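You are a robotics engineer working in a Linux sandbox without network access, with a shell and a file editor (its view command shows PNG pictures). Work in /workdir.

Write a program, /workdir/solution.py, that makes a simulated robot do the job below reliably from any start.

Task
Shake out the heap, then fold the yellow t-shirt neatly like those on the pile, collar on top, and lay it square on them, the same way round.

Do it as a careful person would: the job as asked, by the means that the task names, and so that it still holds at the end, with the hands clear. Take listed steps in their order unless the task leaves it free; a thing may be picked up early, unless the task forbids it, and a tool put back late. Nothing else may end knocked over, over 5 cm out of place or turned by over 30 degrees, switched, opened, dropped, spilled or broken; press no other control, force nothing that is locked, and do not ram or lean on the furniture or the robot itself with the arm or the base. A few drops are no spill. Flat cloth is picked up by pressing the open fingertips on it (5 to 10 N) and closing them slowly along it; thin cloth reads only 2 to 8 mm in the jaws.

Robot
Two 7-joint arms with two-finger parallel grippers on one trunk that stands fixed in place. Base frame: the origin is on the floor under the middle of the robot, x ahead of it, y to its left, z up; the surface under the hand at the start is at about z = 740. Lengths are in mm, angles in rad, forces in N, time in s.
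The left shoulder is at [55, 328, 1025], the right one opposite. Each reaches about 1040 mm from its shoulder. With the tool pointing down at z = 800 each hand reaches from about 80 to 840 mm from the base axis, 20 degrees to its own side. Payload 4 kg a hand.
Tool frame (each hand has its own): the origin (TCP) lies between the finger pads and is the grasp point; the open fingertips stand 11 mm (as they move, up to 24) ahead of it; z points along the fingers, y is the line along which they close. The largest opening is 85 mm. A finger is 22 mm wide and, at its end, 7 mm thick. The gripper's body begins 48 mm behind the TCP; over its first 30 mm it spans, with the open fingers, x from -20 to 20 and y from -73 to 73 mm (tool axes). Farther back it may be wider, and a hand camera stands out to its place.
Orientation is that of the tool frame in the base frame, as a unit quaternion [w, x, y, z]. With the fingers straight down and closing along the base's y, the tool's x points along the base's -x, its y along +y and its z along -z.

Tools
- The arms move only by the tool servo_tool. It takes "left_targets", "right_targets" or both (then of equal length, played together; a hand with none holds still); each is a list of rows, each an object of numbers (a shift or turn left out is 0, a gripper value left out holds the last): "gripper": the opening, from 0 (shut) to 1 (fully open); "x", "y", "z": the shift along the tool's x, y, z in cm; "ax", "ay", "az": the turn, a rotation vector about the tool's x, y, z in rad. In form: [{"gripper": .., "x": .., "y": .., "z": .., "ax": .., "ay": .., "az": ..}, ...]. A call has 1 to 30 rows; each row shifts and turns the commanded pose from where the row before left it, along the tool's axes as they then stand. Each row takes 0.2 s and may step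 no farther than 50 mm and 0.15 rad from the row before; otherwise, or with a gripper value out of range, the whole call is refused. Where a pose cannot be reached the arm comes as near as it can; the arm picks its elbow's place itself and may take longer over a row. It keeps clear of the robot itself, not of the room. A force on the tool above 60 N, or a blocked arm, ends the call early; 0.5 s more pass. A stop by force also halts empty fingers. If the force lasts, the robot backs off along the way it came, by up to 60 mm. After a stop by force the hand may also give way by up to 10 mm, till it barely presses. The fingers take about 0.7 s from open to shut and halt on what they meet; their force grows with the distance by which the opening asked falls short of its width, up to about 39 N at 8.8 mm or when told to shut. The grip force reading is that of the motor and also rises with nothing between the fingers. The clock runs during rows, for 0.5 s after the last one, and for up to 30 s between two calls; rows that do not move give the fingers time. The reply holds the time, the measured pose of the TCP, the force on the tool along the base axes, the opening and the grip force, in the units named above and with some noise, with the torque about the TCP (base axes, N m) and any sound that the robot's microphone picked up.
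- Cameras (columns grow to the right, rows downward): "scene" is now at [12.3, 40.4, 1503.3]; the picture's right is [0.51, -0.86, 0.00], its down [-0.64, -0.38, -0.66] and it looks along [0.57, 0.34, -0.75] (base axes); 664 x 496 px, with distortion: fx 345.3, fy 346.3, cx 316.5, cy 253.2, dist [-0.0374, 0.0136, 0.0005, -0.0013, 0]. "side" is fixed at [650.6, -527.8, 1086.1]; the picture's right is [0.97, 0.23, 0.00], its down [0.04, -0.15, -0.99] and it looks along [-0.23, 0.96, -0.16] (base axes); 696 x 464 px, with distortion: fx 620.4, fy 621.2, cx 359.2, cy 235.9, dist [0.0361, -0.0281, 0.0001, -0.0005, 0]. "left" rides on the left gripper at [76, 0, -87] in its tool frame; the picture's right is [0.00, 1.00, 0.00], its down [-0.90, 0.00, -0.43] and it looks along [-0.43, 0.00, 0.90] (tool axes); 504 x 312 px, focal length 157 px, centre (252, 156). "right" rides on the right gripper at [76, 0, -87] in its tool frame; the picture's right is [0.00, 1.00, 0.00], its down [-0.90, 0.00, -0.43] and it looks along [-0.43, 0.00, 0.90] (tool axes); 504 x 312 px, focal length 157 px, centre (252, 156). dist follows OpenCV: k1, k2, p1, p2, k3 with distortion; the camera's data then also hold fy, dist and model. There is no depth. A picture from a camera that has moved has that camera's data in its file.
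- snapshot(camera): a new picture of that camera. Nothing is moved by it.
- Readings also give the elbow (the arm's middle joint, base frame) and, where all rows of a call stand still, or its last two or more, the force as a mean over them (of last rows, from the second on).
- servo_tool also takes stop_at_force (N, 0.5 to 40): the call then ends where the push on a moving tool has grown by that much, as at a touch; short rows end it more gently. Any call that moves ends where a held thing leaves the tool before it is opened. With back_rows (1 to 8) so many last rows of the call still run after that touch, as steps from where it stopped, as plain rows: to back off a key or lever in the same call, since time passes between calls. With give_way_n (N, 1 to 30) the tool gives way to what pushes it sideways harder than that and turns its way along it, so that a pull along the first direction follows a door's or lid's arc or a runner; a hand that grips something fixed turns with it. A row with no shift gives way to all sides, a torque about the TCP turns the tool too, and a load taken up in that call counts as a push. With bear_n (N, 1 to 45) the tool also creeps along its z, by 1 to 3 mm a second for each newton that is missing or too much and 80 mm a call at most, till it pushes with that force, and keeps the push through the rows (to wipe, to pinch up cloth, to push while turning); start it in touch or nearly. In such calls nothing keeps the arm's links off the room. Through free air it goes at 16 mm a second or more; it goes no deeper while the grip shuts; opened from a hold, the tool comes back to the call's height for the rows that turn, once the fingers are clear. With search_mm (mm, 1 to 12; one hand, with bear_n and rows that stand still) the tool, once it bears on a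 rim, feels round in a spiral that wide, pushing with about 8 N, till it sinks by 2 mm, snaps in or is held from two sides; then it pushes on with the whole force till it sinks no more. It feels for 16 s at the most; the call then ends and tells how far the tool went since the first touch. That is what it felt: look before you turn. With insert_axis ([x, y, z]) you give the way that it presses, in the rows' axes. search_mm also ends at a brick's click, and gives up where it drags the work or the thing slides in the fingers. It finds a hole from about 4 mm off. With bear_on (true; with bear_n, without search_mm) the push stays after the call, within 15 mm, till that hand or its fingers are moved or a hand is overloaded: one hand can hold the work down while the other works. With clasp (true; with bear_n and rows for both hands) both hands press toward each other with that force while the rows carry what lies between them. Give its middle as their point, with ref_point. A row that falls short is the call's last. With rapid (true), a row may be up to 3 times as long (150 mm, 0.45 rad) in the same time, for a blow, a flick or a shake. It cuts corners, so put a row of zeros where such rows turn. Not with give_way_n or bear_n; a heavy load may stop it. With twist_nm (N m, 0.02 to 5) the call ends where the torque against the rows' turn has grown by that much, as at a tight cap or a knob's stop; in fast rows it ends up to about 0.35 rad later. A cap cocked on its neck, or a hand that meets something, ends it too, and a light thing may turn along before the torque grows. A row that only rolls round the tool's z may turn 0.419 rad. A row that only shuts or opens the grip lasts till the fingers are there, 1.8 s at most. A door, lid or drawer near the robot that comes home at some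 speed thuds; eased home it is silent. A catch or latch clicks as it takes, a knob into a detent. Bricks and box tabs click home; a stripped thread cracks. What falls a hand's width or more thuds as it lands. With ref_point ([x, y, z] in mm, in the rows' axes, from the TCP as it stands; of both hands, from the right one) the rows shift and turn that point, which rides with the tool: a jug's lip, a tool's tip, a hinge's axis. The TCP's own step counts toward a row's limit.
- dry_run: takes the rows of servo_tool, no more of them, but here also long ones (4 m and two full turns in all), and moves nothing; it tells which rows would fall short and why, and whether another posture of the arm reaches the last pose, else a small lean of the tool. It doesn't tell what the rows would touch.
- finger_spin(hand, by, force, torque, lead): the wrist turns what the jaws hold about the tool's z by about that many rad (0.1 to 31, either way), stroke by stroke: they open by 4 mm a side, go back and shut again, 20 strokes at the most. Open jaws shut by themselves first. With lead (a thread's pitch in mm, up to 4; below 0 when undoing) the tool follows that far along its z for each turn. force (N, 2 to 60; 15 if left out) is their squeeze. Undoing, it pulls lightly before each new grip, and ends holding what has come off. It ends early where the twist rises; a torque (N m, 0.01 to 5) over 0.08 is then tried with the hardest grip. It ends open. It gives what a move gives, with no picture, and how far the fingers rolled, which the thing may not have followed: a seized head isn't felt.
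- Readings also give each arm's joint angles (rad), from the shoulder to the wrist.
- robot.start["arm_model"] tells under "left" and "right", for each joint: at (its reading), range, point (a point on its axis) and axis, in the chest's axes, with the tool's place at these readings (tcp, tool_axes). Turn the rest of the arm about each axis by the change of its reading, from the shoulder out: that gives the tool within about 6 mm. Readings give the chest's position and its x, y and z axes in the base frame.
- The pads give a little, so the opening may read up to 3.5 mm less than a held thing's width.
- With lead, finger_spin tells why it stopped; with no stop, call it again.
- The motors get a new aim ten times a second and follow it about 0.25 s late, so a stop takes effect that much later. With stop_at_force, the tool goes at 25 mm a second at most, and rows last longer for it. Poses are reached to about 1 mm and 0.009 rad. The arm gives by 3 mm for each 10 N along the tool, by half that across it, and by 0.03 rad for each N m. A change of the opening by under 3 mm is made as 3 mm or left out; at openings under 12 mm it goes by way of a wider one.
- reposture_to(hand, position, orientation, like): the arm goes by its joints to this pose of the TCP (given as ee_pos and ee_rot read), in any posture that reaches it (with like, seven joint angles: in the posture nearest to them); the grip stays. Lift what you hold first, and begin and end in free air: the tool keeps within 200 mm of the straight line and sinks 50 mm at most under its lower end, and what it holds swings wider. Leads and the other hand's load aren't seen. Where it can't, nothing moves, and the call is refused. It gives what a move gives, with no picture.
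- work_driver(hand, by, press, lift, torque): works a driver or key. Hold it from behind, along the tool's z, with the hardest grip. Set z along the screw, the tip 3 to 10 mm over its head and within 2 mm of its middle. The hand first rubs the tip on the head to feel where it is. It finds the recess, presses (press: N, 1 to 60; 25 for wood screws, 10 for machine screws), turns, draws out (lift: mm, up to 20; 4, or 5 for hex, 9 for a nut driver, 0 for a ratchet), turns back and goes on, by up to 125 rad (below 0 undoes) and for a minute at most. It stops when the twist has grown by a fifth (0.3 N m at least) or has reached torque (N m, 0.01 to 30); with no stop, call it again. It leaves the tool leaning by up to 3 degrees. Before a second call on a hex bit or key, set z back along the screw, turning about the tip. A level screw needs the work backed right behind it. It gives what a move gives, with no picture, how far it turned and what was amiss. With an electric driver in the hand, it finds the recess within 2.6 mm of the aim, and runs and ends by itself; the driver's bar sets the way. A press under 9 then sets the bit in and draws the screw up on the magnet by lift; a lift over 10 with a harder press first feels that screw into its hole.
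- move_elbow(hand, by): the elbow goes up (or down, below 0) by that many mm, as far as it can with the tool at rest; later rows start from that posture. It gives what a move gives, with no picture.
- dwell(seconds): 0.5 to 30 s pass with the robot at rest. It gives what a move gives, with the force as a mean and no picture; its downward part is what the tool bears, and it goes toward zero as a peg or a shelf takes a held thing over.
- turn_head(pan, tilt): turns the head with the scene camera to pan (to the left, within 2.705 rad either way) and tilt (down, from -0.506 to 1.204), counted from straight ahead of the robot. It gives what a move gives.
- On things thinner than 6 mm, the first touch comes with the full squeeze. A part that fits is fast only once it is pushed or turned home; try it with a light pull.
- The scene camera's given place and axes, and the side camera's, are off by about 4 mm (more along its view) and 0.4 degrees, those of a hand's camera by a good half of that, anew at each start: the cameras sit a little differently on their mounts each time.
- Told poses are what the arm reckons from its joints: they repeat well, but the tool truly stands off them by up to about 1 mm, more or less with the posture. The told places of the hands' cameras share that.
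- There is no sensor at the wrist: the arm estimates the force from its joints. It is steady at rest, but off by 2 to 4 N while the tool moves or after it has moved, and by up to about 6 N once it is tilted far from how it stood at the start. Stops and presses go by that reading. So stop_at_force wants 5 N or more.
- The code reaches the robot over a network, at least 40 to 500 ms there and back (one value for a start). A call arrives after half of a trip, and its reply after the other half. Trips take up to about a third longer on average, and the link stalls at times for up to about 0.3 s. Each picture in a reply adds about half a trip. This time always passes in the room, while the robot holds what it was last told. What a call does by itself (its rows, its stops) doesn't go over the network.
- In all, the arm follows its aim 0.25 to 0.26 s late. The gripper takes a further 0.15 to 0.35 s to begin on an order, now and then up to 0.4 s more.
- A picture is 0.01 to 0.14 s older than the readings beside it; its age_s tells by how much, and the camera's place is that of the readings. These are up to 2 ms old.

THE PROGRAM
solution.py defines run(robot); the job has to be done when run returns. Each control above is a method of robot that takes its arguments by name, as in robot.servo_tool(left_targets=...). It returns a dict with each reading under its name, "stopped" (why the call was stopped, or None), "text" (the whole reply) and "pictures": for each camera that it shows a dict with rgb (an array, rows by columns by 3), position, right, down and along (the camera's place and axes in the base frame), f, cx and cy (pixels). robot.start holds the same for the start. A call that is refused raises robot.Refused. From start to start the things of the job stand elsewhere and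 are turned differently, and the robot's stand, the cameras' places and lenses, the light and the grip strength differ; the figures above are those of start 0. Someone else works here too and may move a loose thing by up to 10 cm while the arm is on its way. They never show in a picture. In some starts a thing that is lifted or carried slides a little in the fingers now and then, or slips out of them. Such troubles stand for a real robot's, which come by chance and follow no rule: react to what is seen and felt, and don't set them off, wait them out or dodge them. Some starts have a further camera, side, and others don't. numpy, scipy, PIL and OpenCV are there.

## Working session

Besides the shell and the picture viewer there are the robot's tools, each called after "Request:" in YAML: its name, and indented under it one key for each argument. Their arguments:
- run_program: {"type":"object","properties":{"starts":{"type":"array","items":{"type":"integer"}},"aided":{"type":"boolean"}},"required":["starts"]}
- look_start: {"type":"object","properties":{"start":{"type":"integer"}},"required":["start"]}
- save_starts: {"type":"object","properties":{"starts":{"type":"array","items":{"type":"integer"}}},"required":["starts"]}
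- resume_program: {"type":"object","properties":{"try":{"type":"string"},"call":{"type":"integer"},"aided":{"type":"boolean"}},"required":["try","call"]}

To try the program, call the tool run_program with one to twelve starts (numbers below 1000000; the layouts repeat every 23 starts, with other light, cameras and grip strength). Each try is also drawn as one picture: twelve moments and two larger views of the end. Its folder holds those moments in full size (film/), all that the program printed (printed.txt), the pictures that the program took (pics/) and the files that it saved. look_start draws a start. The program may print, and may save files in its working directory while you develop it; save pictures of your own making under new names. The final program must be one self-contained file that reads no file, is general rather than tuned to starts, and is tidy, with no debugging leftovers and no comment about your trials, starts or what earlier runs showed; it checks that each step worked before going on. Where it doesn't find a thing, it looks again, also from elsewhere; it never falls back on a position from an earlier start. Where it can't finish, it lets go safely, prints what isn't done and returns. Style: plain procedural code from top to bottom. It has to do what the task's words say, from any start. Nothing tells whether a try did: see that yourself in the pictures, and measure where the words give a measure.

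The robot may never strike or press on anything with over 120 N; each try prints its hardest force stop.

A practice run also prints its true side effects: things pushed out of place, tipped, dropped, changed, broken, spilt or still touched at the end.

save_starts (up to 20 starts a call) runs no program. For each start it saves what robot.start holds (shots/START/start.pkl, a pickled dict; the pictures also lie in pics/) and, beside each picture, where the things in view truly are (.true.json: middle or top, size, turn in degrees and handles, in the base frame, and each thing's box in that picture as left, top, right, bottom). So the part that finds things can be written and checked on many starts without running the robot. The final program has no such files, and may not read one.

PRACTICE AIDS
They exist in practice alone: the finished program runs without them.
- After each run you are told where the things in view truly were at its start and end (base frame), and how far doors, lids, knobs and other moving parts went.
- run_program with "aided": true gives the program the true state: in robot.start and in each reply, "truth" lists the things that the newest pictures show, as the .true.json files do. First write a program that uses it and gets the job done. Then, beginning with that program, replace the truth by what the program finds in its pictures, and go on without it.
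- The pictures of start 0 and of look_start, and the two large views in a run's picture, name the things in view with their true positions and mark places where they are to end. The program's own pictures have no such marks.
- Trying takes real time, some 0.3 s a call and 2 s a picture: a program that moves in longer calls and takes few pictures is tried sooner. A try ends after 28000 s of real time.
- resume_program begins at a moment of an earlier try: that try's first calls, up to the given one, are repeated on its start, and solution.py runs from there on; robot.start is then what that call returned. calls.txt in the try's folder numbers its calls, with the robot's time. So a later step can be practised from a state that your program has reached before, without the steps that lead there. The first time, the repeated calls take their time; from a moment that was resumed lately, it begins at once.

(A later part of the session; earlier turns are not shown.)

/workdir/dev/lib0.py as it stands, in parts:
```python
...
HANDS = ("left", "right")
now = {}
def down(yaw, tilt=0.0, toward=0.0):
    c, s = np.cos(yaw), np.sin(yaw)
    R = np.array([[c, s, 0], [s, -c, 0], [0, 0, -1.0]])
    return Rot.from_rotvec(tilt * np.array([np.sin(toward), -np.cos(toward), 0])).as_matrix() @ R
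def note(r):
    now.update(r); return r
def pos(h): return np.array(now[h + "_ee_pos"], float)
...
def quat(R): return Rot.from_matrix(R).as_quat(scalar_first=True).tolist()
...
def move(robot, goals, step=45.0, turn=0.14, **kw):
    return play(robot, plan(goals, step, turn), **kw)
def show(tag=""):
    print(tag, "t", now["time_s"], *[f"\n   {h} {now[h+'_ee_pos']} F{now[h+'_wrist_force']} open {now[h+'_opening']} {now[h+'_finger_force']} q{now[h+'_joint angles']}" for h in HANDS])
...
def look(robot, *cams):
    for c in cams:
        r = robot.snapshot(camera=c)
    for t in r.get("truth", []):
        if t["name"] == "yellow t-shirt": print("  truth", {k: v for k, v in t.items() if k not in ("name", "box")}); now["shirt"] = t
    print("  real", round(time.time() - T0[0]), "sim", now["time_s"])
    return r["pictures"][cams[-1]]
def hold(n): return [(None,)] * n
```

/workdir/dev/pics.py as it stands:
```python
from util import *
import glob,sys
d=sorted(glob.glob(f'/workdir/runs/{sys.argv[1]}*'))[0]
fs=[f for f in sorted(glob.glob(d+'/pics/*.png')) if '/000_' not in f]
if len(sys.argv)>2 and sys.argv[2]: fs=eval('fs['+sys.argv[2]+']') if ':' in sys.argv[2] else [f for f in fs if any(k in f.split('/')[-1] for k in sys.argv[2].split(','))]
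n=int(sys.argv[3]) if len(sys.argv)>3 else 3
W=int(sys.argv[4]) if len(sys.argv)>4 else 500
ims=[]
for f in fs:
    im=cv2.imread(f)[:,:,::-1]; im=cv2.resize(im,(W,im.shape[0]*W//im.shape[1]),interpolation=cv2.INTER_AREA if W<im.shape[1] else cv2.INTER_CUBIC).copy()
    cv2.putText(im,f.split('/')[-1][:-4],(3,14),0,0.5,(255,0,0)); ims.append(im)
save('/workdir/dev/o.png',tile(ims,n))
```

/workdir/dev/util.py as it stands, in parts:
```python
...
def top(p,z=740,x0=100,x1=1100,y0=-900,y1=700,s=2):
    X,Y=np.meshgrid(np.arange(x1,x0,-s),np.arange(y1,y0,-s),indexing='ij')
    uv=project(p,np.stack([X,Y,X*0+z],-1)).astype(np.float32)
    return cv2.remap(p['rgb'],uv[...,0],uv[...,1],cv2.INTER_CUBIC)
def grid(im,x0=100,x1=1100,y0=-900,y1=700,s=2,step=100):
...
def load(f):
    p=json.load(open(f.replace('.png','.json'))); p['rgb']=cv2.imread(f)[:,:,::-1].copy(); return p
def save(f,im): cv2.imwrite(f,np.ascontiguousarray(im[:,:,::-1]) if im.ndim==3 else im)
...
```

View /workdir/dev/o.png

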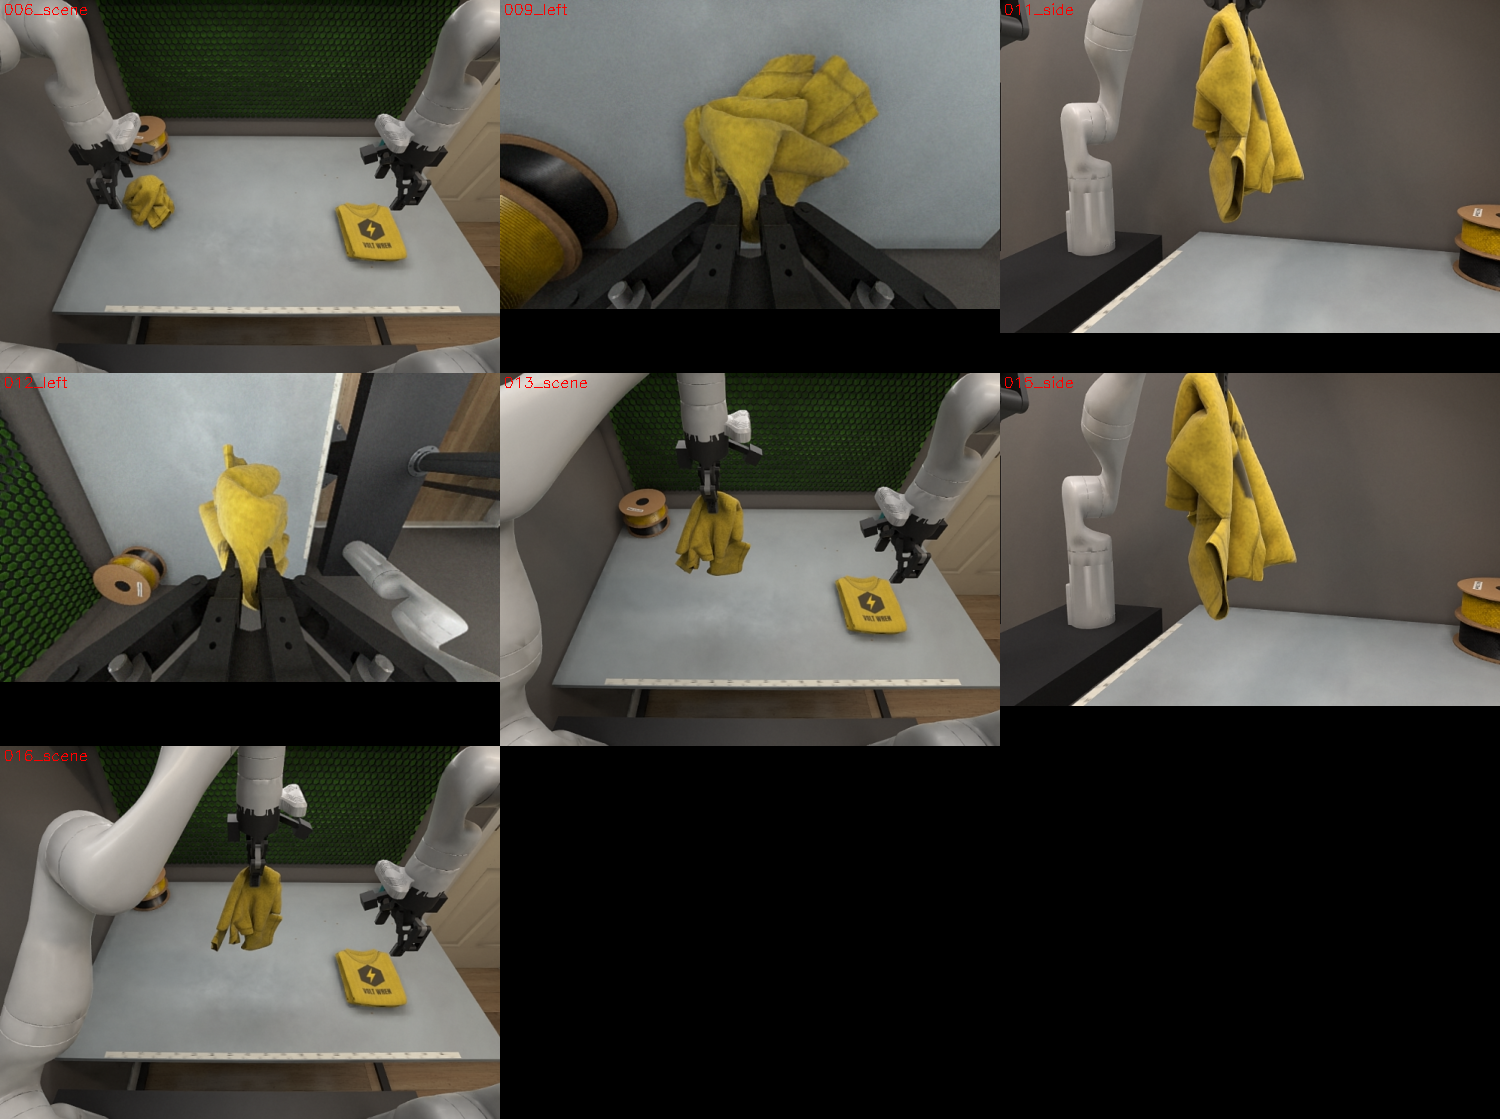

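```bash
cd /workdir; cat >> dev/lib0.py <<'E'
TABLE=740.0
PI=np.pi
def notes():
    print("   notes:", [l for l in now["text"].split("\n") if not l.startswith(("left_","right_","chest","head","time_s")) and "allow a turn" not in l])
def setup(robot):
    note(robot.start)
    move(robot,{"left":[([400,220,1080],down(np.pi))],"right":[([400,-330,1080],down(np.pi/2))]})
    note(robot.reposture_to(hand="left",position=[400,250,1080],orientation=quat(down(-np.pi/2)),like=[0.2,0.1,0,1.6,0,1.4,1.4]))
    note(robot.reposture_to(hand="right",position=[400,-400,1080],orientation=quat(down(np.pi/2)),like=[0,0.1,0,1.6,0,1.4,1.57]))
    note(robot.turn_head(pan=0,tilt=0.9))
def pinch(robot, spots, width=40.0, z=TABLE, force=7):
    g=width/85
    move(robot,{h:[([*p,z+70],R,g),([*p,z+30],)] for h,(p,R) in spots.items()})
    rows=[{}]*3+[{"gripper":g*k} for k in (0.75,0.5,0.25,0)]+[{}]
    note(robot.servo_tool(**{h+"_targets":rows for h in spots},bear_n=force)); show("pinch"); notes()
E
cat dev/lib0.py > solution.py; cat >> solution.py <<'E'
def run(robot):
    setup(robot)
    look(robot,"scene")
    s=now["shirt"]; c=np.array(s["centre"][:2]); p=np.array(s["own_corners"][2][:2]); p=p+(c-p)/np.linalg.norm(c-p)*10
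    a=np.arctan2(*(p-c)[::-1])
    move(robot,{"left":[([*p,900],down(a+PI/2),0.5)]})
    pinch(robot,{"left":(p,down(a+PI/2))})
    look(robot,"left")
    move(robot,{"left":[([*p,1000],),([500,100,1380],down(-PI/2,0.9,-0.4))]+hold(3)}); show(); notes()
    look(robot,"side","scene")
    p=pos("left")
    move(robot,{"left":[(p+[0,0,-100],),(None,),(p,),(None,),(p+[0,0,-100],),(None,),(p,)]+hold(2)},step=140,rapid=True); show(); notes()
    move(robot,{"left":[([520,-170,1330],down(-PI/2,0.9,-0.8)),([520,0,1050],down(-PI/2,0.3,-0.8)),([520,300,800],down(-PI/2))]}); show(); notes()
    look(robot,"side","scene")
E
```

```text
(no output)
```

Request:
run_program:
  starts: [0,1]
  aided: true

```text
start 0: the program ran to its end; ended at 44 s after 16 calls; force stops 0; side effects: tee is still touched; picture: runs/006_start0/film.png
truly, at the start (base frame, mm): yellow t-shirt middle [628.0, 331.0, 772.0], its own corners (two of the hem, then the upper outer ends) [[628.0, 410.0, 741.0], [632.0, 337.0, 741.0], [527.0, 286.0, 741.0], [708.0, 382.0, 741.0]], the middle of its top edge [601.0, 248.0, 745.0], 20% lying open
truly, at the end (base frame, mm): yellow t-shirt middle [534.0, 80.0, 758.0], its own corners (two of the hem, then the upper outer ends) [[495.0, 0.0, 742.0], [479.0, 28.0, 758.0], [521.0, 297.0, 771.0], [491.0, -111.0, 741.0]], the middle of its top edge [519.0, 95.0, 742.0], 37% lying open; folded yellow t-shirt middle [501.0, -443.0, 771.0], turned -91.0 degrees; folded yellow t-shirt middle [511.0, -441.0, 750.0], turned -94.0 degrees; yellow filament spool middle [930.0, 401.0, 830.0], turned -105.0 degrees; black filament spool middle [930.0, 405.0, 770.0], turned -65.0 degrees
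  truth {'centre': [628.0, 331.0, 772.0], 'corners': [[508.0, 289.0, 748.0], [579.0, 234.0, 742.0], [731.0, 396.0, 743.0], [684.0, 429.0, 744.0]], 'top_z': 851.0, 'own_corners': [[628.0, 410.0, 741.0], [632.0, 337.0, 741.0], [527.0, 286.0, 741.0], [708.0, 382.0, 741.0]], 'lies_open': 0.2, 'neck': [601.0, 248.0, 745.0]}
  real 16 sim 18.4
pinch t 29.6 
   left [537.8, 290.7, 767.1] F[2.4, 1.4, 6.8] open 4.0 14.2 q[0.112, 0.759, 0.047, 1.749, -0.052, 0.625, 1.121] 
   right [399.7, -399.6, 1079.6] F[0.7, 0.8, -0.8] open 85.1 0.0 q[-0.147, 0.087, 0.068, 1.66, -0.009, 1.395, 1.792]
   notes: []
  truth {'centre': [625.0, 329.0, 770.0], 'corners': [[523.0, 344.0, 743.0], [578.0, 230.0, 742.0], [731.0, 396.0, 743.0], [684.0, 429.0, 744.0]], 'top_z': 849.0, 'own_corners': [[628.0, 410.0, 741.0], [630.0, 337.0, 741.0], [539.0, 287.0, 741.0], [708.0, 382.0, 741.0]], 'lies_open': 0.2, 'neck': [601.0, 247.0, 745.0]}
  real 62 sim 29.6
 t 34.1 
   left [500.6, 99.3, 1376.1] F[1.8, -0.9, 0.3] open 3.6 13.1 q[0.33, -0.07, -0.194, 1.229, 0.098, 1.093, 1.038] 
   right [399.8, -399.6, 1079.6] F[0.0, 0.4, -0.9] open 85.1 0.0 q[-0.147, 0.087, 0.068, 1.66, -0.009, 1.395, 1.792]
   notes: []
  truth {'centre': [535.0, 84.0, 1134.0], 'corners': [[463.0, 67.0, 1112.0], [568.0, 31.0, 948.0], [622.0, 120.0, 1001.0], [504.0, 164.0, 940.0]], 'top_z': 1377.0, 'own_corners': [[512.0, 156.0, 924.0], [550.0, 66.0, 1075.0], [519.0, 88.0, 1359.0], [554.0, 42.0, 932.0]], 'lies_open': 0.1, 'neck': [485.0, 103.0, 1146.0]}
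  real 86 sim 34.1
 t 37.5 
   left [500.5, 98.8, 1375.9] F[1.1, -0.8, 1.1] open 3.6 13.5 q[0.332, -0.07, -0.195, 1.229, 0.099, 1.093, 1.037] 
   right [399.8, -399.6, 1079.6] F[0.4, -0.4, -0.4] open 85.1 0.1 q[-0.147, 0.087, 0.068, 1.66, -0.009, 1.395, 1.792]
   notes: []
 t 43.3 
   left [521.8, 299.6, 799.5] F[0.2, -0.4, 2.0] open 3.6 12.9 q[-0.075, 0.691, -0.209, 1.777, 0.211, 0.693, 1.321] 
   right [399.7, -400.3, 1079.8] F[0.1, -0.3, -0.3] open 85.1 0.0 q[-0.148, 0.087, 0.07, 1.658, -0.009, 1.395, 1.794]
   notes: []
  truth {'centre': [534.0, 80.0, 758.0], 'corners': [[523.0, 321.0, 776.0], [495.0, -123.0, 750.0], [628.0, -56.0, 751.0], [523.0, 321.0, 776.0]], 'top_z': 792.0, 'own_corners': [[495.0, 0.0, 742.0], [479.0, 28.0, 758.0], [521.0, 296.0, 771.0], [491.0, -111.0, 741.0]], 'lies_open': 0.37, 'neck': [519.0, 95.0, 742.0]}
  real 129 sim 43.3

start 1: the program ran to its end; ended at 40 s after 16 calls; force stops 0; side effects: tee is still touched; picture: runs/006_start1/film.png
truly, at the start (base frame, mm): yellow t-shirt middle [614.0, 257.0, 772.0], its own corners (two of the hem, then the upper outer ends) [[620.0, 336.0, 741.0], [618.0, 263.0, 741.0], [509.0, 221.0, 741.0], [698.0, 300.0, 741.0]], the middle of its top edge [580.0, 177.0, 745.0], 21% lying open
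truly, at the end (base frame, mm): yellow t-shirt middle [531.0, 78.0, 758.0], its own corners (two of the hem, then the upper outer ends) [[475.0, -38.0, 742.0], [496.0, 17.0, 774.0], [521.0, 301.0, 779.0], [488.0, -109.0, 741.0]], the middle of its top edge [531.0, 89.0, 742.0], 37% lying open; folded yellow t-shirt middle [401.0, -510.0, 771.0], turned -103.0 degrees; folded yellow t-shirt middle [410.0, -510.0, 750.0], turned -106.0 degrees; yellow filament spool middle [880.0, 351.0, 830.0], turned -105.0 degrees; black filament spool middle [880.0, 355.0, 770.0], turned -65.0 degrees
  truth {'centre': [614.0, 257.0, 772.0], 'corners': [[490.0, 226.0, 748.0], [556.0, 165.0, 742.0], [722.0, 313.0, 743.0], [678.0, 350.0, 744.0]], 'top_z': 851.0, 'own_corners': [[620.0, 336.0, 741.0], [618.0, 263.0, 741.0], [509.0, 221.0, 741.0], [698.0, 300.0, 741.0]], 'lies_open': 0.21, 'neck': [580.0, 177.0, 745.0]}
  real 13 sim 19.5
pinch t 26.5 
   left [520.4, 224.6, 766.8] F[1.3, 1.3, 7.1] open 3.6 32.9 q[0.248, 0.749, 0.035, 1.777, -0.035, 0.606, 1.045] 
   right [400.0, -400.0, 1080.1] F[-0.2, -1.4, 1.8] open 85.2 0.1 q[-0.171, 0.093, 0.038, 1.653, -0.003, 1.401, 1.778]
   notes: []
  truth {'centre': [611.0, 256.0, 771.0], 'corners': [[511.0, 279.0, 743.0], [555.0, 161.0, 742.0], [697.0, 224.0, 744.0], [678.0, 350.0, 744.0]], 'top_z': 849.0, 'own_corners': [[620.0, 336.0, 741.0], [617.0, 263.0, 741.0], [520.0, 226.0, 748.0], [698.0, 300.0, 741.0]], 'lies_open': 0.2, 'neck': [580.0, 175.0, 745.0]}
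  real 39 sim 26.5
 t 30.8 
   left [504.8, 102.5, 1376.4] F[1.8, -0.7, 1.0] open 3.2 31.7 q[0.372, -0.063, -0.141, 1.216, 0.089, 1.101, 1.044] 
   right [400.1, -400.0, 1080.0] F[-0.5, -1.2, 2.0] open 85.2 0.0 q[-0.171, 0.093, 0.038, 1.653, -0.003, 1.401, 1.778]
   notes: []
  truth {'centre': [544.0, 89.0, 1135.0], 'corners': [[492.0, 133.0, 939.0], [499.0, 47.0, 1035.0], [599.0, 50.0, 936.0], [615.0, 159.0, 1015.0]], 'top_z': 1380.0, 'own_corners': [[504.0, 133.0, 923.0], [571.0, 56.0, 1078.0], [519.0, 98.0, 1363.0], [567.0, 49.0, 931.0]], 'lies_open': 0.1, 'neck': [503.0, 116.0, 1146.0]}
  real 64 sim 30.8
 t 34.2 
   left [505.4, 102.6, 1376.6] F[2.3, -1.1, 1.3] open 3.2 31.4 q[0.365, -0.061, -0.147, 1.216, 0.087, 1.101, 1.045] 
   right [400.1, -400.0, 1080.1] F[-0.2, -1.0, 1.3] open 85.2 0.0 q[-0.171, 0.091, 0.038, 1.653, -0.003, 1.401, 1.778]
   notes: []
 t 39.5 
   left [520.8, 298.7, 799.2] F[0.3, 0.1, -0.9] open 3.2 31.5 q[-0.03, 0.684, -0.14, 1.78, 0.134, 0.682, 1.393] 
   right [400.1, -400.0, 1080.1] F[0.1, -1.9, 1.2] open 85.2 0.0 q[-0.171, 0.091, 0.038, 1.653, -0.003, 1.401, 1.778]
   notes: []
  truth {'centre': [531.0, 78.0, 758.0], 'corners': [[520.0, 321.0, 781.0], [489.0, -128.0, 751.0], [627.0, -48.0, 746.0], [522.0, 319.0, 772.0]], 'top_z': 795.0, 'own_corners': [[475.0, -38.0, 742.0], [496.0, 17.0, 774.0], [521.0, 301.0, 779.0], [488.0, -109.0, 741.0]], 'lies_open': 0.37, 'neck': [531.0, 89.0, 742.0]}
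  real 114 sim 39.5
```

```bash
cd /workdir/dev; ls ../runs; python3 pics.py 006
```

```text
002_start1
004_start0
005_start0
006_start0
006_start1
```

View /workdir/dev/o.png

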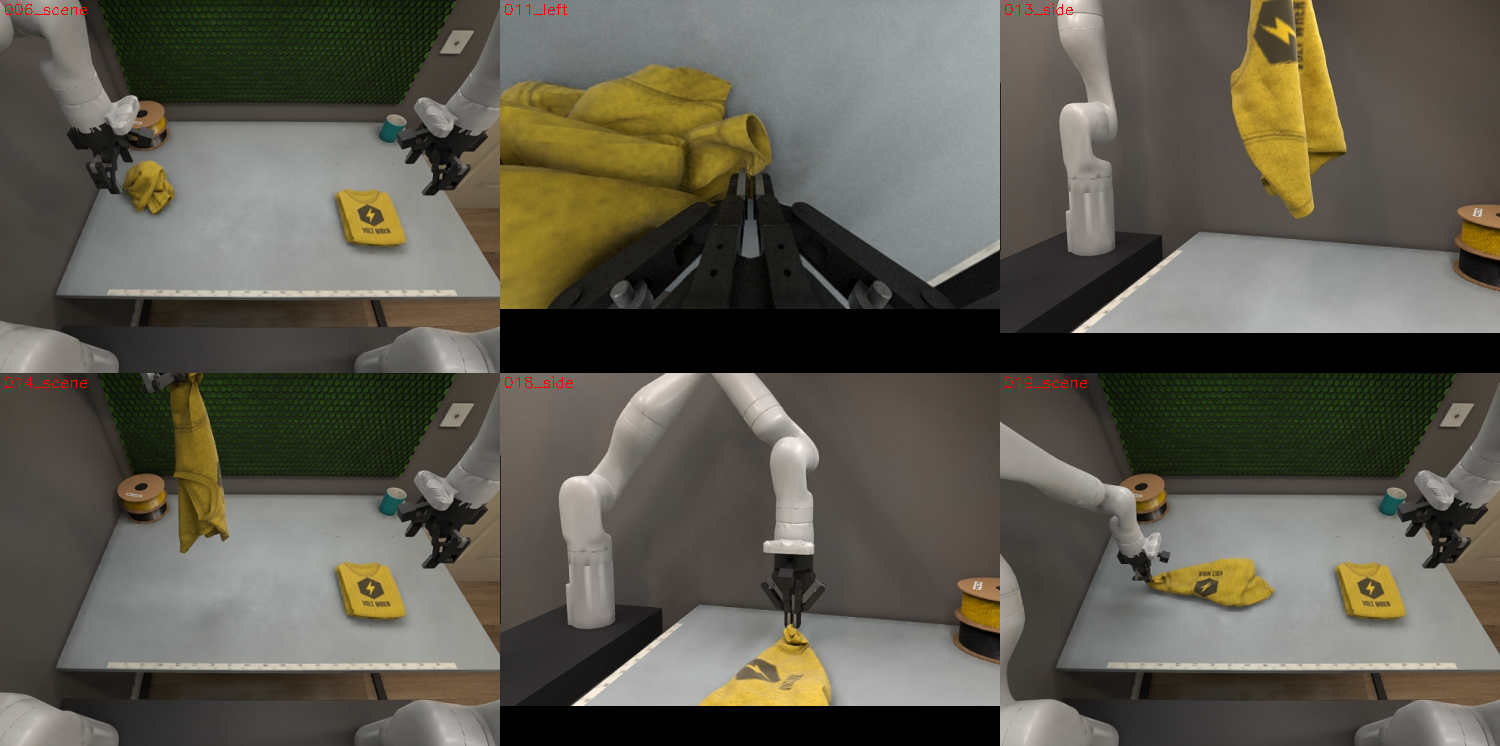

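```bash
cd /workdir; cat dev/lib0.py > solution.py; cat >> solution.py <<'E'
def run(robot):
    note(robot.start)
    look(robot,"scene")
    s=now["shirt"]; c=np.array(s["centre"][:2]); p=np.array(s["own_corners"][3][:2]); p=p+(c-p)/np.linalg.norm(c-p)*10
    move(robot,{"right":[([p[0],p[1]+60,900],down(PI/2),1)]})
    look(robot,"right")
    pinch(robot,{"right":(p,down(PI/2))})
    look(robot,"right")
    L,R=down(-PI/2,0.3,0),down(PI/2,0.3,0)
    def both(*pts,w=200): return {"left":[([x,y+w,z],L) for x,y,z in pts],"right":[([x,y-w,z],R) for x,y,z in pts]}
    move(robot,both((500,80,900),(520,50,1220),w=190)); show(); notes()
    look(robot,"scene")
    for w in (200,210,220):
        move(robot,both((520,50,1220),(520,50,1220),w=w)); show(w); notes()
    look(robot,"scene")
    move(robot,both((520,50,1140),(520,50,1140),(520,50,1220),(520,50,1220),(520,50,1140),(520,50,1140),(520,50,1220),w=210),step=140,rapid=True); show(); notes()
    look(robot,"side","scene")
    move(robot,both((720,50,1160),(640,50,1000),(350,50,780),w=210)); show(); notes()
    look(robot,"side","scene")
E
```

```text
(no output)
```

Request:
resume_program:
  try: "006_start0"
  call: 16
  aided: true

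```text
start 0: the program ran to its end; ended at 68 s after 18 calls; force stops 0; side effects: tee is still touched; picture: runs/007_start0/film.png
truly, at the start (base frame, mm): yellow t-shirt middle [628.0, 331.0, 772.0], its own corners (two of the hem, then the upper outer ends) [[628.0, 410.0, 741.0], [632.0, 337.0, 741.0], [527.0, 286.0, 741.0], [708.0, 382.0, 741.0]], the middle of its top edge [601.0, 248.0, 745.0], 20% lying open
truly, at the end (base frame, mm): yellow t-shirt middle [473.0, 57.0, 749.0], its own corners (two of the hem, then the upper outer ends) [[672.0, -107.0, 749.0], [681.0, 208.0, 749.0], [383.0, 257.0, 770.0], [356.0, -167.0, 762.0]], the middle of its top edge [453.0, 62.0, 742.0], 73% lying open; folded yellow t-shirt middle [511.0, -441.0, 750.0], turned -94.0 degrees; folded yellow t-shirt middle [501.0, -443.0, 771.0], turned -91.0 degrees
.0]}
  real 163 sim 55.0
200 t 56.2 
   left [521.1, 250.1, 1220.4] F[2.0, -1.3, 1.5] open 3.6 13.2 q[0.007, 0.187, -0.272, 1.141, 0.129, 1.527, 1.316] 
   right [520.9, -150.2, 1219.4] F[0.0, -0.1, -0.7] open 4.0 26.8 q[0.419, 0.262, -0.044, 1.038, 0.141, 1.573, 1.133]
   notes: []
210 t 57.2 
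   left [519.3, 260.0, 1219.7] F[1.6, -0.9, 1.7] open 3.6 13.4 q[-0.016, 0.176, -0.264, 1.157, 0.117, 1.52, 1.342] 
   right [520.1, -159.9, 1219.9] F[0.1, 1.3, -0.6] open 4.0 26.3 q[0.4, 0.248, -0.04, 1.054, 0.134, 1.566, 1.154]
   notes: []
220 t 58.2 
   left [520.3, 269.7, 1220.5] F[1.9, -2.3, 2.5] open 3.6 12.7 q[-0.037, 0.175, -0.257, 1.155, 0.105, 1.52, 1.37] 
   right [519.6, -169.6, 1220.1] F[0.2, 0.9, -0.8] open 4.0 27.1 q[0.386, 0.232, -0.037, 1.077, 0.133, 1.552, 1.164]
   notes: []
  truth {'centre': [534.0, 60.0, 1100.0], 'corners': [[528.0, 291.0, 1198.0], [519.0, -189.0, 1205.0], [523.0, -190.0, 1212.0], [533.0, 286.0, 1188.0]], 'top_z': 1217.0, 'own_corners': [[530.0, -80.0, 893.0], [540.0, 216.0, 904.0], [528.0, 267.0, 1193.0], [524.0, -178.0, 1202.0]], 'lies_open': 0.15, 'neck': [534.0, 66.0, 1117.0]}
  real 176 sim 58.2
 t 60.9 
   left [519.1, 260.4, 1220.1] F[1.6, -0.7, 1.3] open 3.6 13.0 q[-0.017, 0.178, -0.262, 1.154, 0.112, 1.524, 1.356] 
   right [520.3, -160.6, 1220.3] F[-1.5, -0.9, -0.6] open 4.0 26.3 q[0.421, 0.25, -0.007, 1.051, 0.12, 1.571, 1.164]
   notes: []
  truth {'centre': [531.0, 60.0, 1091.0], 'corners': [[527.0, 282.0, 1198.0], [520.0, -180.0, 1205.0], [524.0, -181.0, 1212.0], [532.0, 278.0, 1188.0]], 'top_z': 1217.0, 'own_corners': [[530.0, -83.0, 887.0], [535.0, 216.0, 900.0], [527.0, 257.0, 1192.0], [525.0, -169.0, 1202.0]], 'lies_open': 0.17, 'neck': [531.0, 66.0, 1103.0]}
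  real 192 sim 60.9
 t 67.7 
   left [375.1, 260.1, 798.5] F[1.5, -0.3, 3.3] open 3.6 13.0 q[0.454, 0.449, 0.202, 2.534, 0.038, -0.124, 1.246] 
   right [351.2, -159.5, 779.8] F[-0.7, 0.7, 0.3] open 4.0 26.3 q[1.019, 0.56, 0.419, 2.464, 0.312, -0.084, 0.567]
   notes: ['left hand out of reach, approached as far as the arm can: row 18 (row 18: joint 4 at its end (1 is at the shoulder); short by 31.0 mm and 0.0 rad)']
  truth {'centre': [473.0, 57.0, 749.0], 'corners': [[352.0, -178.0, 765.0], [672.0, -107.0, 749.0], [681.0, 208.0, 749.0], [383.0, 282.0, 776.0]], 'top_z': 791.0, 'own_corners': [[672.0, -107.0, 749.0], [681.0, 208.0, 749.0], [383.0, 257.0, 770.0], [356.0, -167.0, 762.0]], 'lies_open': 0.73, 'neck': [453.0, 62.0, 742.0]}
  real 227 sim 67.7
```

```bash
cd /workdir/dev; ls ../runs; python3 pics.py 007
```

```text
002_start1
004_start0
005_start0
006_start0
006_start1
007_start0
```

View /workdir/dev/o.png

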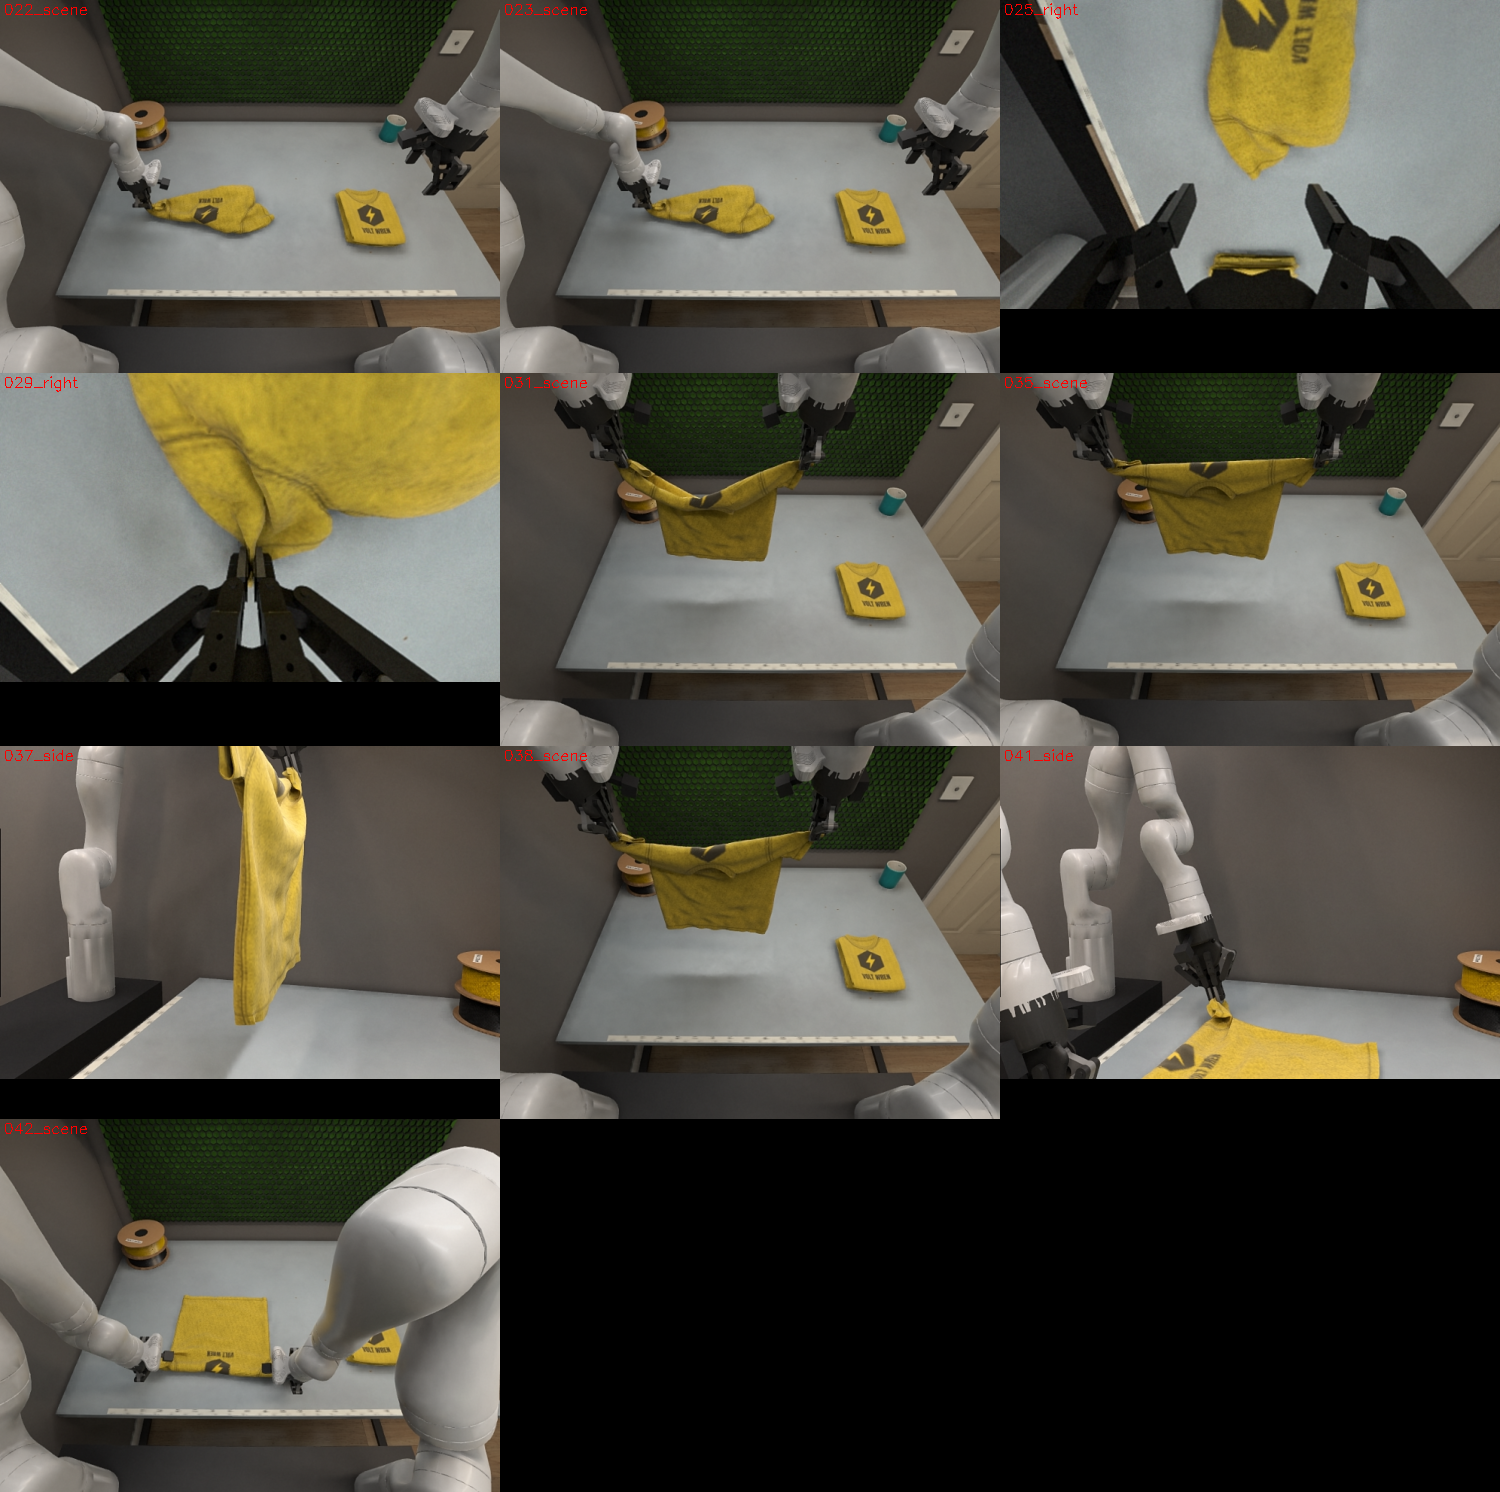

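```bash
cd /workdir; cat >> dev/lib0.py <<'E'
SHOULDER={"left":np.array([60,330,1025.]),"right":np.array([60,-330,1025.])}
def aim(h,p,yaw,tilt=0.0,toward=0.0):
    d=np.asarray(p,float)-SHOULDER[h]; az=np.arctan2(d[1],d[0]); R0=down(yaw,tilt,toward)
    for lean in np.arange(0,1.5,0.02):
        R=Rot.from_rotvec(lean*np.array([np.sin(az),-np.cos(az),0])).as_matrix()@R0
        w=d-310*R[:,2]; r=np.linalg.norm(w)
        if r>712: continue
        a=np.arctan2(np.hypot(w[0],w[1]),w[2])+np.arccos(np.clip((314**2+r*r-421**2)/(2*314*r),-1,1))
        fore=np.r_[np.sin(a)*w[:2]/np.hypot(w[0],w[1]),np.cos(a)]
        if fore@R[:,2]>np.cos(1.9): break
    return R
def park(robot):
    move(robot,{"left":[(pos("left")+[0,0,80],),([380,330,1080],down(-PI/2))],"right":[(pos("right")+[0,0,80],),([380,-400,1080],down(PI/2))]})
def pair(pts,w):
    out={"left":[],"right":[]}
    for x,y,z,a in pts:
        for h,s in (("left",1),("right",-1)):
            p=np.array([x-s*w*np.sin(a),y+s*w*np.cos(a),z]); out[h].append((p,aim(h,p,a-s*PI/2)))
    return out
E
cat dev/lib0.py > solution.py; cat >> solution.py <<'E'
def run(robot):
    note(robot.start)
    move(robot,{h:[(None,None,0.6),(None,)] for h in HANDS})
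    park(robot); show()
    look(robot,"scene")
    s=now["shirt"]; r,l=[np.array(c[:2]) for c in s["own_corners"][:2]]
    pinch(robot,{"left":(l+[-12,-18],down(-PI/2)),"right":(r+[-12,18],down(PI/2))},width=45)
    look(robot,"left","right")
    w=(pos("left")-pos("right"))[1]/2
    move(robot,pair([(650,50,850,0),(520,50,1050,0),(500,50,1250,0)],w)); show(); notes()
    look(robot,"left","right","scene")
    move(robot,pair([(500,50,z,0) for z in (1170,1170,1250,1250,1170,1170,1250)],w),step=140,turn=0.4,rapid=True); show(); notes()
    look(robot,"scene")
    move(robot,pair([(520,0,1230,-0.5),(540,-70,1210,-1),(540,-160,1190,-PI/2),(540,-100,1110,-PI/2),(540,50,970,-PI/2),(540,250,790,-PI/2),(540,280,772,-PI/2)],w)); show(); notes()
    look(robot,"side")
    move(robot,{h:[(None,None,0.5),(None,),(pos(h)+[0,20,20],)] for h in HANDS})
    park(robot); show()
    look(robot,"side","scene")
E
```

```text
(no output)
```

Request:
resume_program:
  try: "007_start0"
  call: 34
  aided: true

```text
start 0: the program ran to its end; ended at 108 s after 19 calls; force stops 0; side effects: none; picture: runs/008_start0/film.png
truly, at the start (base frame, mm): yellow t-shirt middle [628.0, 331.0, 772.0], its own corners (two of the hem, then the upper outer ends) [[628.0, 410.0, 741.0], [632.0, 337.0, 741.0], [527.0, 286.0, 741.0], [708.0, 382.0, 741.0]], the middle of its top edge [601.0, 248.0, 745.0], 20% lying open
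truly, at the end (base frame, mm): yellow t-shirt middle [546.0, 87.0, 745.0], its own corners (two of the hem, then the upper outer ends) [[382.0, 272.0, 756.0], [686.0, 302.0, 764.0], [731.0, 0.0, 741.0], [316.0, -29.0, 747.0]], the middle of its top edge [556.0, -113.0, 742.0], 92% lying open; folded yellow t-shirt middle [501.0, -443.0, 771.0], turned -91.0 degrees; folded yellow t-shirt middle [511.0, -441.0, 750.0], turned -94.0 degrees
9.0], [380.0, 261.0, 753.0], [367.0, -167.0, 744.0]], 'lies_open': 0.72, 'neck': [458.0, 62.0, 742.0]}
  real 174 sim 85.7
 t 89.4 
   left [497.4, 190.3, 1247.7] F[2.6, 0.4, 0.6] open 3.2 16.2 q[0.548, 0.318, 0.433, 0.846, -0.161, 1.862, 1.372] 
   right [499.1, -89.5, 1245.1] F[0.0, -0.1, -1.1] open 4.0 8.8 q[0.75, 0.407, 0.543, 0.742, -0.262, 1.857, 1.208]
   notes: []
  truth {'centre': [494.0, 57.0, 1019.0], 'corners': [[463.0, 260.0, 912.0], [466.0, -119.0, 885.0], [528.0, -134.0, 895.0], [492.0, 263.0, 919.0]], 'top_z': 1252.0, 'own_corners': [[503.0, -103.0, 1228.0], [501.0, 199.0, 1231.0], [473.0, 250.0, 911.0], [517.0, -134.0, 889.0]], 'lies_open': 0.15, 'neck': [497.0, 66.0, 817.0]}
  real 194 sim 89.4
 t 91.8 
   left [502.0, 189.9, 1248.9] F[1.0, -0.8, 1.4] open 3.2 15.8 q[0.539, 0.328, 0.429, 0.824, -0.164, 1.873, 1.374] 
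   right [502.1, -90.1, 1249.2] F[2.1, 0.1, -2.3] open 4.0 8.3 q[0.726, 0.428, 0.534, 0.689, -0.269, 1.895, 1.206]
   notes: []
  truth {'centre': [502.0, 55.0, 1022.0], 'corners': [[483.0, 250.0, 907.0], [479.0, -123.0, 891.0], [542.0, -127.0, 897.0], [510.0, 259.0, 917.0]], 'top_z': 1254.0, 'own_corners': [[504.0, -103.0, 1234.0], [504.0, 199.0, 1233.0], [494.0, 242.0, 908.0], [531.0, -129.0, 892.0]], 'lies_open': 0.13, 'neck': [508.0, 62.0, 819.0]}
  real 204 sim 91.8
 t 100.6 
   left [679.2, 279.4, 773.7] F[2.7, -0.6, 2.4] open 3.6 16.4 q[-0.232, 1.136, -0.754, 1.108, 0.738, 1.152, 2.648] 
   right [400.7, 280.5, 772.8] F[0.4, -0.4, 0.1] open 4.0 8.6 q[1.21, 1.25, 0.574, 0.634, -0.553, 1.349, -0.871]
   notes: []
  truth {'centre': [546.0, 87.0, 745.0], 'corners': [[380.0, 281.0, 760.0], [306.0, -24.0, 749.0], [753.0, -31.0, 759.0], [699.0, 279.0, 747.0]], 'top_z': 777.0, 'own_corners': [[387.0, 279.0, 757.0], [687.0, 279.0, 757.0], [731.0, 0.0, 741.0], [316.0, -29.0, 747.0]], 'lies_open': 0.91, 'neck': [556.0, -113.0, 742.0]}
  real 242 sim 100.6
 t 107.8 
   left [379.5, 328.1, 1080.3] F[0.4, -0.5, 1.9] open 42.4 0.1 q[-0.651, 0.054, -0.689, 1.709, 0.04, 1.391, 1.522] 
   right [379.2, -401.2, 1080.4] F[0.3, -0.4, 0.0] open 42.8 0.1 q[0.496, 0.03, 0.756, 1.726, -0.024, 1.393, 1.829]
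  truth {'centre': [546.0, 87.0, 745.0], 'corners': [[379.0, 281.0, 755.0], [306.0, -24.0, 749.0], [753.0, -31.0, 758.0], [680.0, 311.0, 758.0]], 'top_z': 766.0, 'own_corners': [[382.0, 272.0, 756.0], [686.0, 302.0, 764.0], [731.0, 0.0, 741.0], [316.0, -29.0, 747.0]], 'lies_open': 0.92, 'neck': [556.0, -113.0, 742.0]}
  real 256 sim 107.8
```

```bash
cd /workdir/dev; ls ../runs; tail -3 ../runs/007_start0/calls.txt; python3 pics.py 008
```

```text
002_start1
004_start0
005_start0
006_start0
006_start1
007_start0
008_start0
32 67.7 s servo_tool
33 67.8 s snapshot
34 68.0 s snapshot
```

View /workdir/dev/o.png

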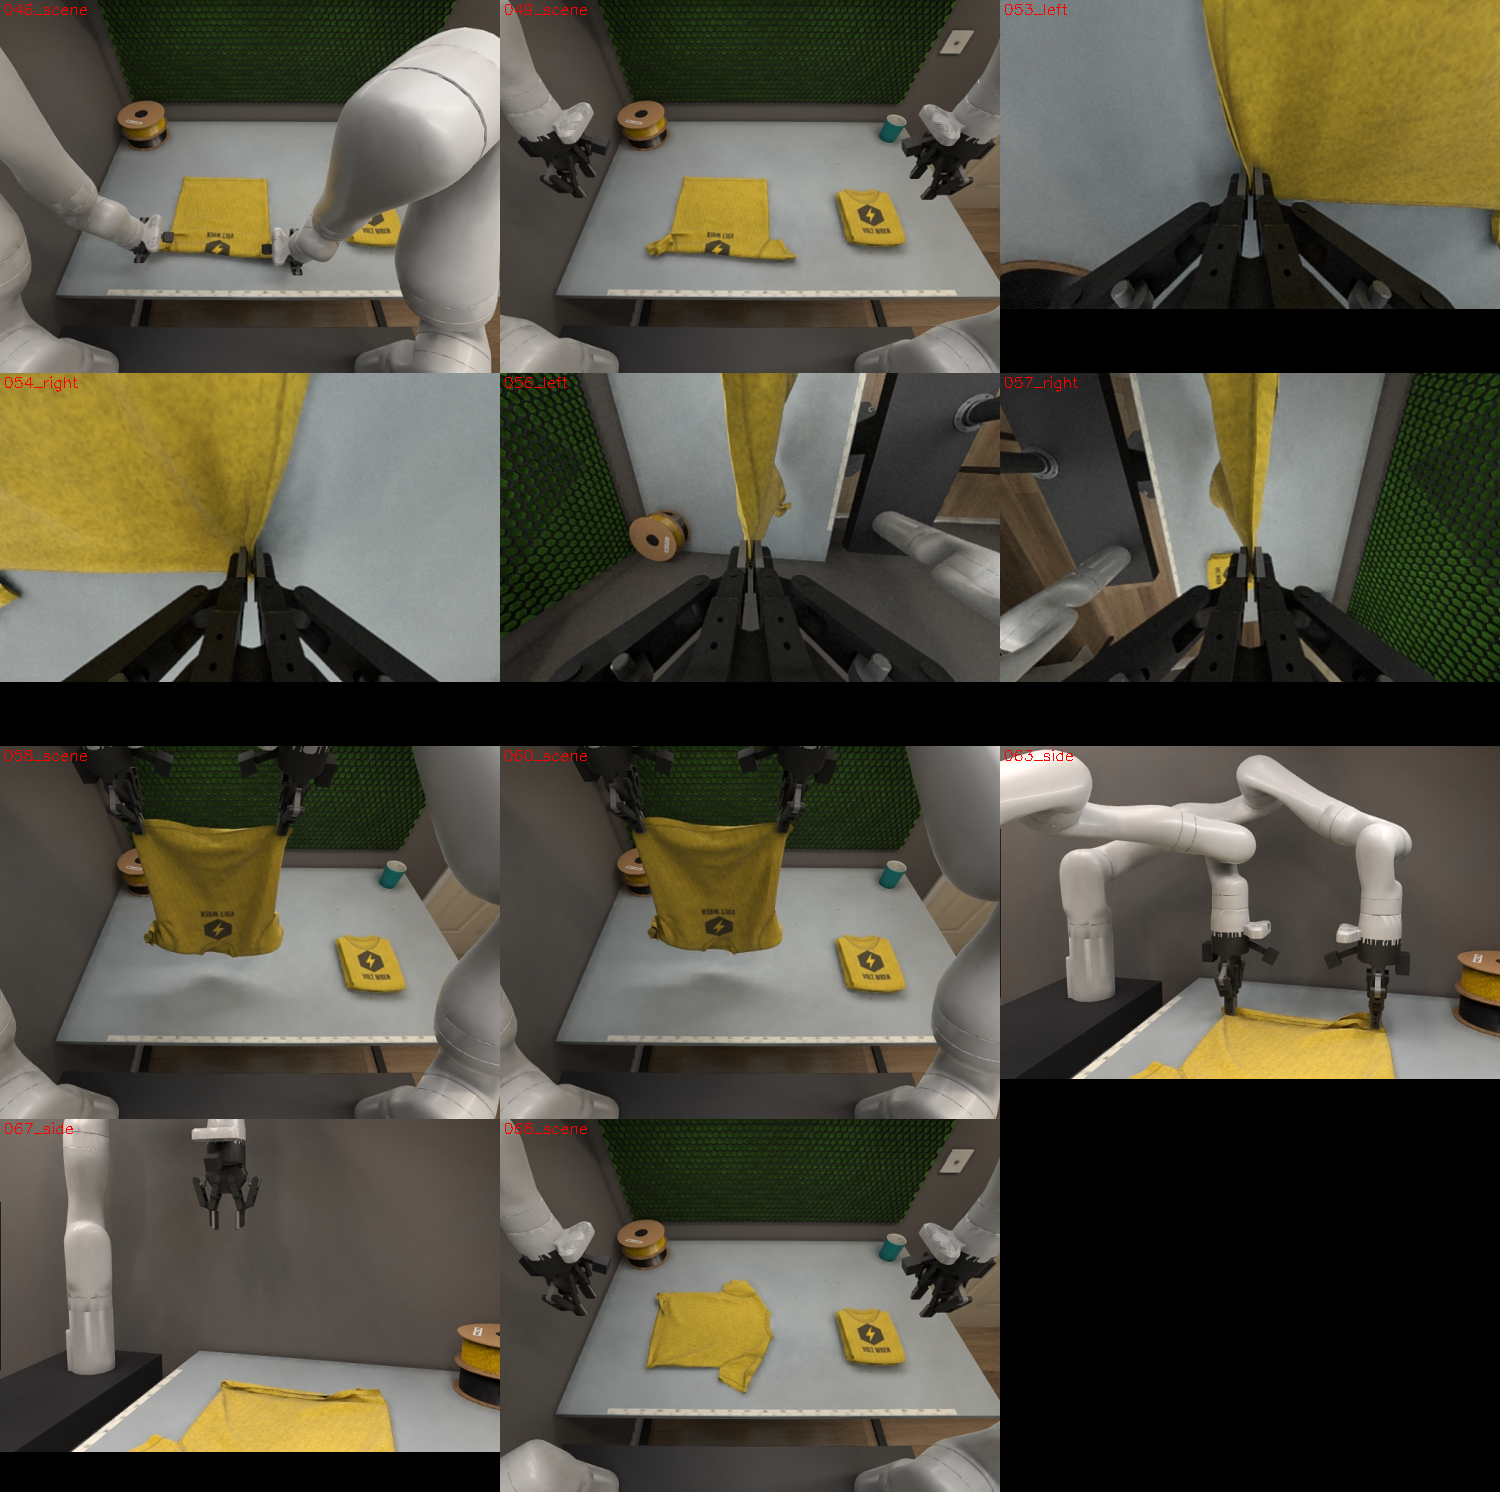

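```bash
cd /workdir/dev; tail -20 ../runs/008_start0/calls.txt; cat > t1.py <<'E'
from util import *
import glob
f=sorted(glob.glob('../runs/008_start0/pics/*scene.png'))[-1]
k=dict(x0=250,x1=850,y0=-200,y1=400,s=1)
save('o2.png',grid(top(load(f),z=743,**k),step=50,**k))
E
python3 t1.py
```

```text
34 68.0 s snapshot
35 70.2 s servo_tool
36 72.8 s servo_tool
37 72.9 s snapshot
38 76.3 s servo_tool
39 85.7 s servo_tool
40 85.8 s snapshot
41 86.0 s snapshot
42 89.4 s servo_tool
43 89.5 s snapshot
44 89.6 s snapshot
45 89.7 s snapshot
46 91.8 s servo_tool
47 91.9 s snapshot
48 100.6 s servo_tool
49 100.7 s snapshot
50 102.7 s servo_tool
51 107.8 s servo_tool
52 107.9 s snapshot
53 108.0 s snapshot
```

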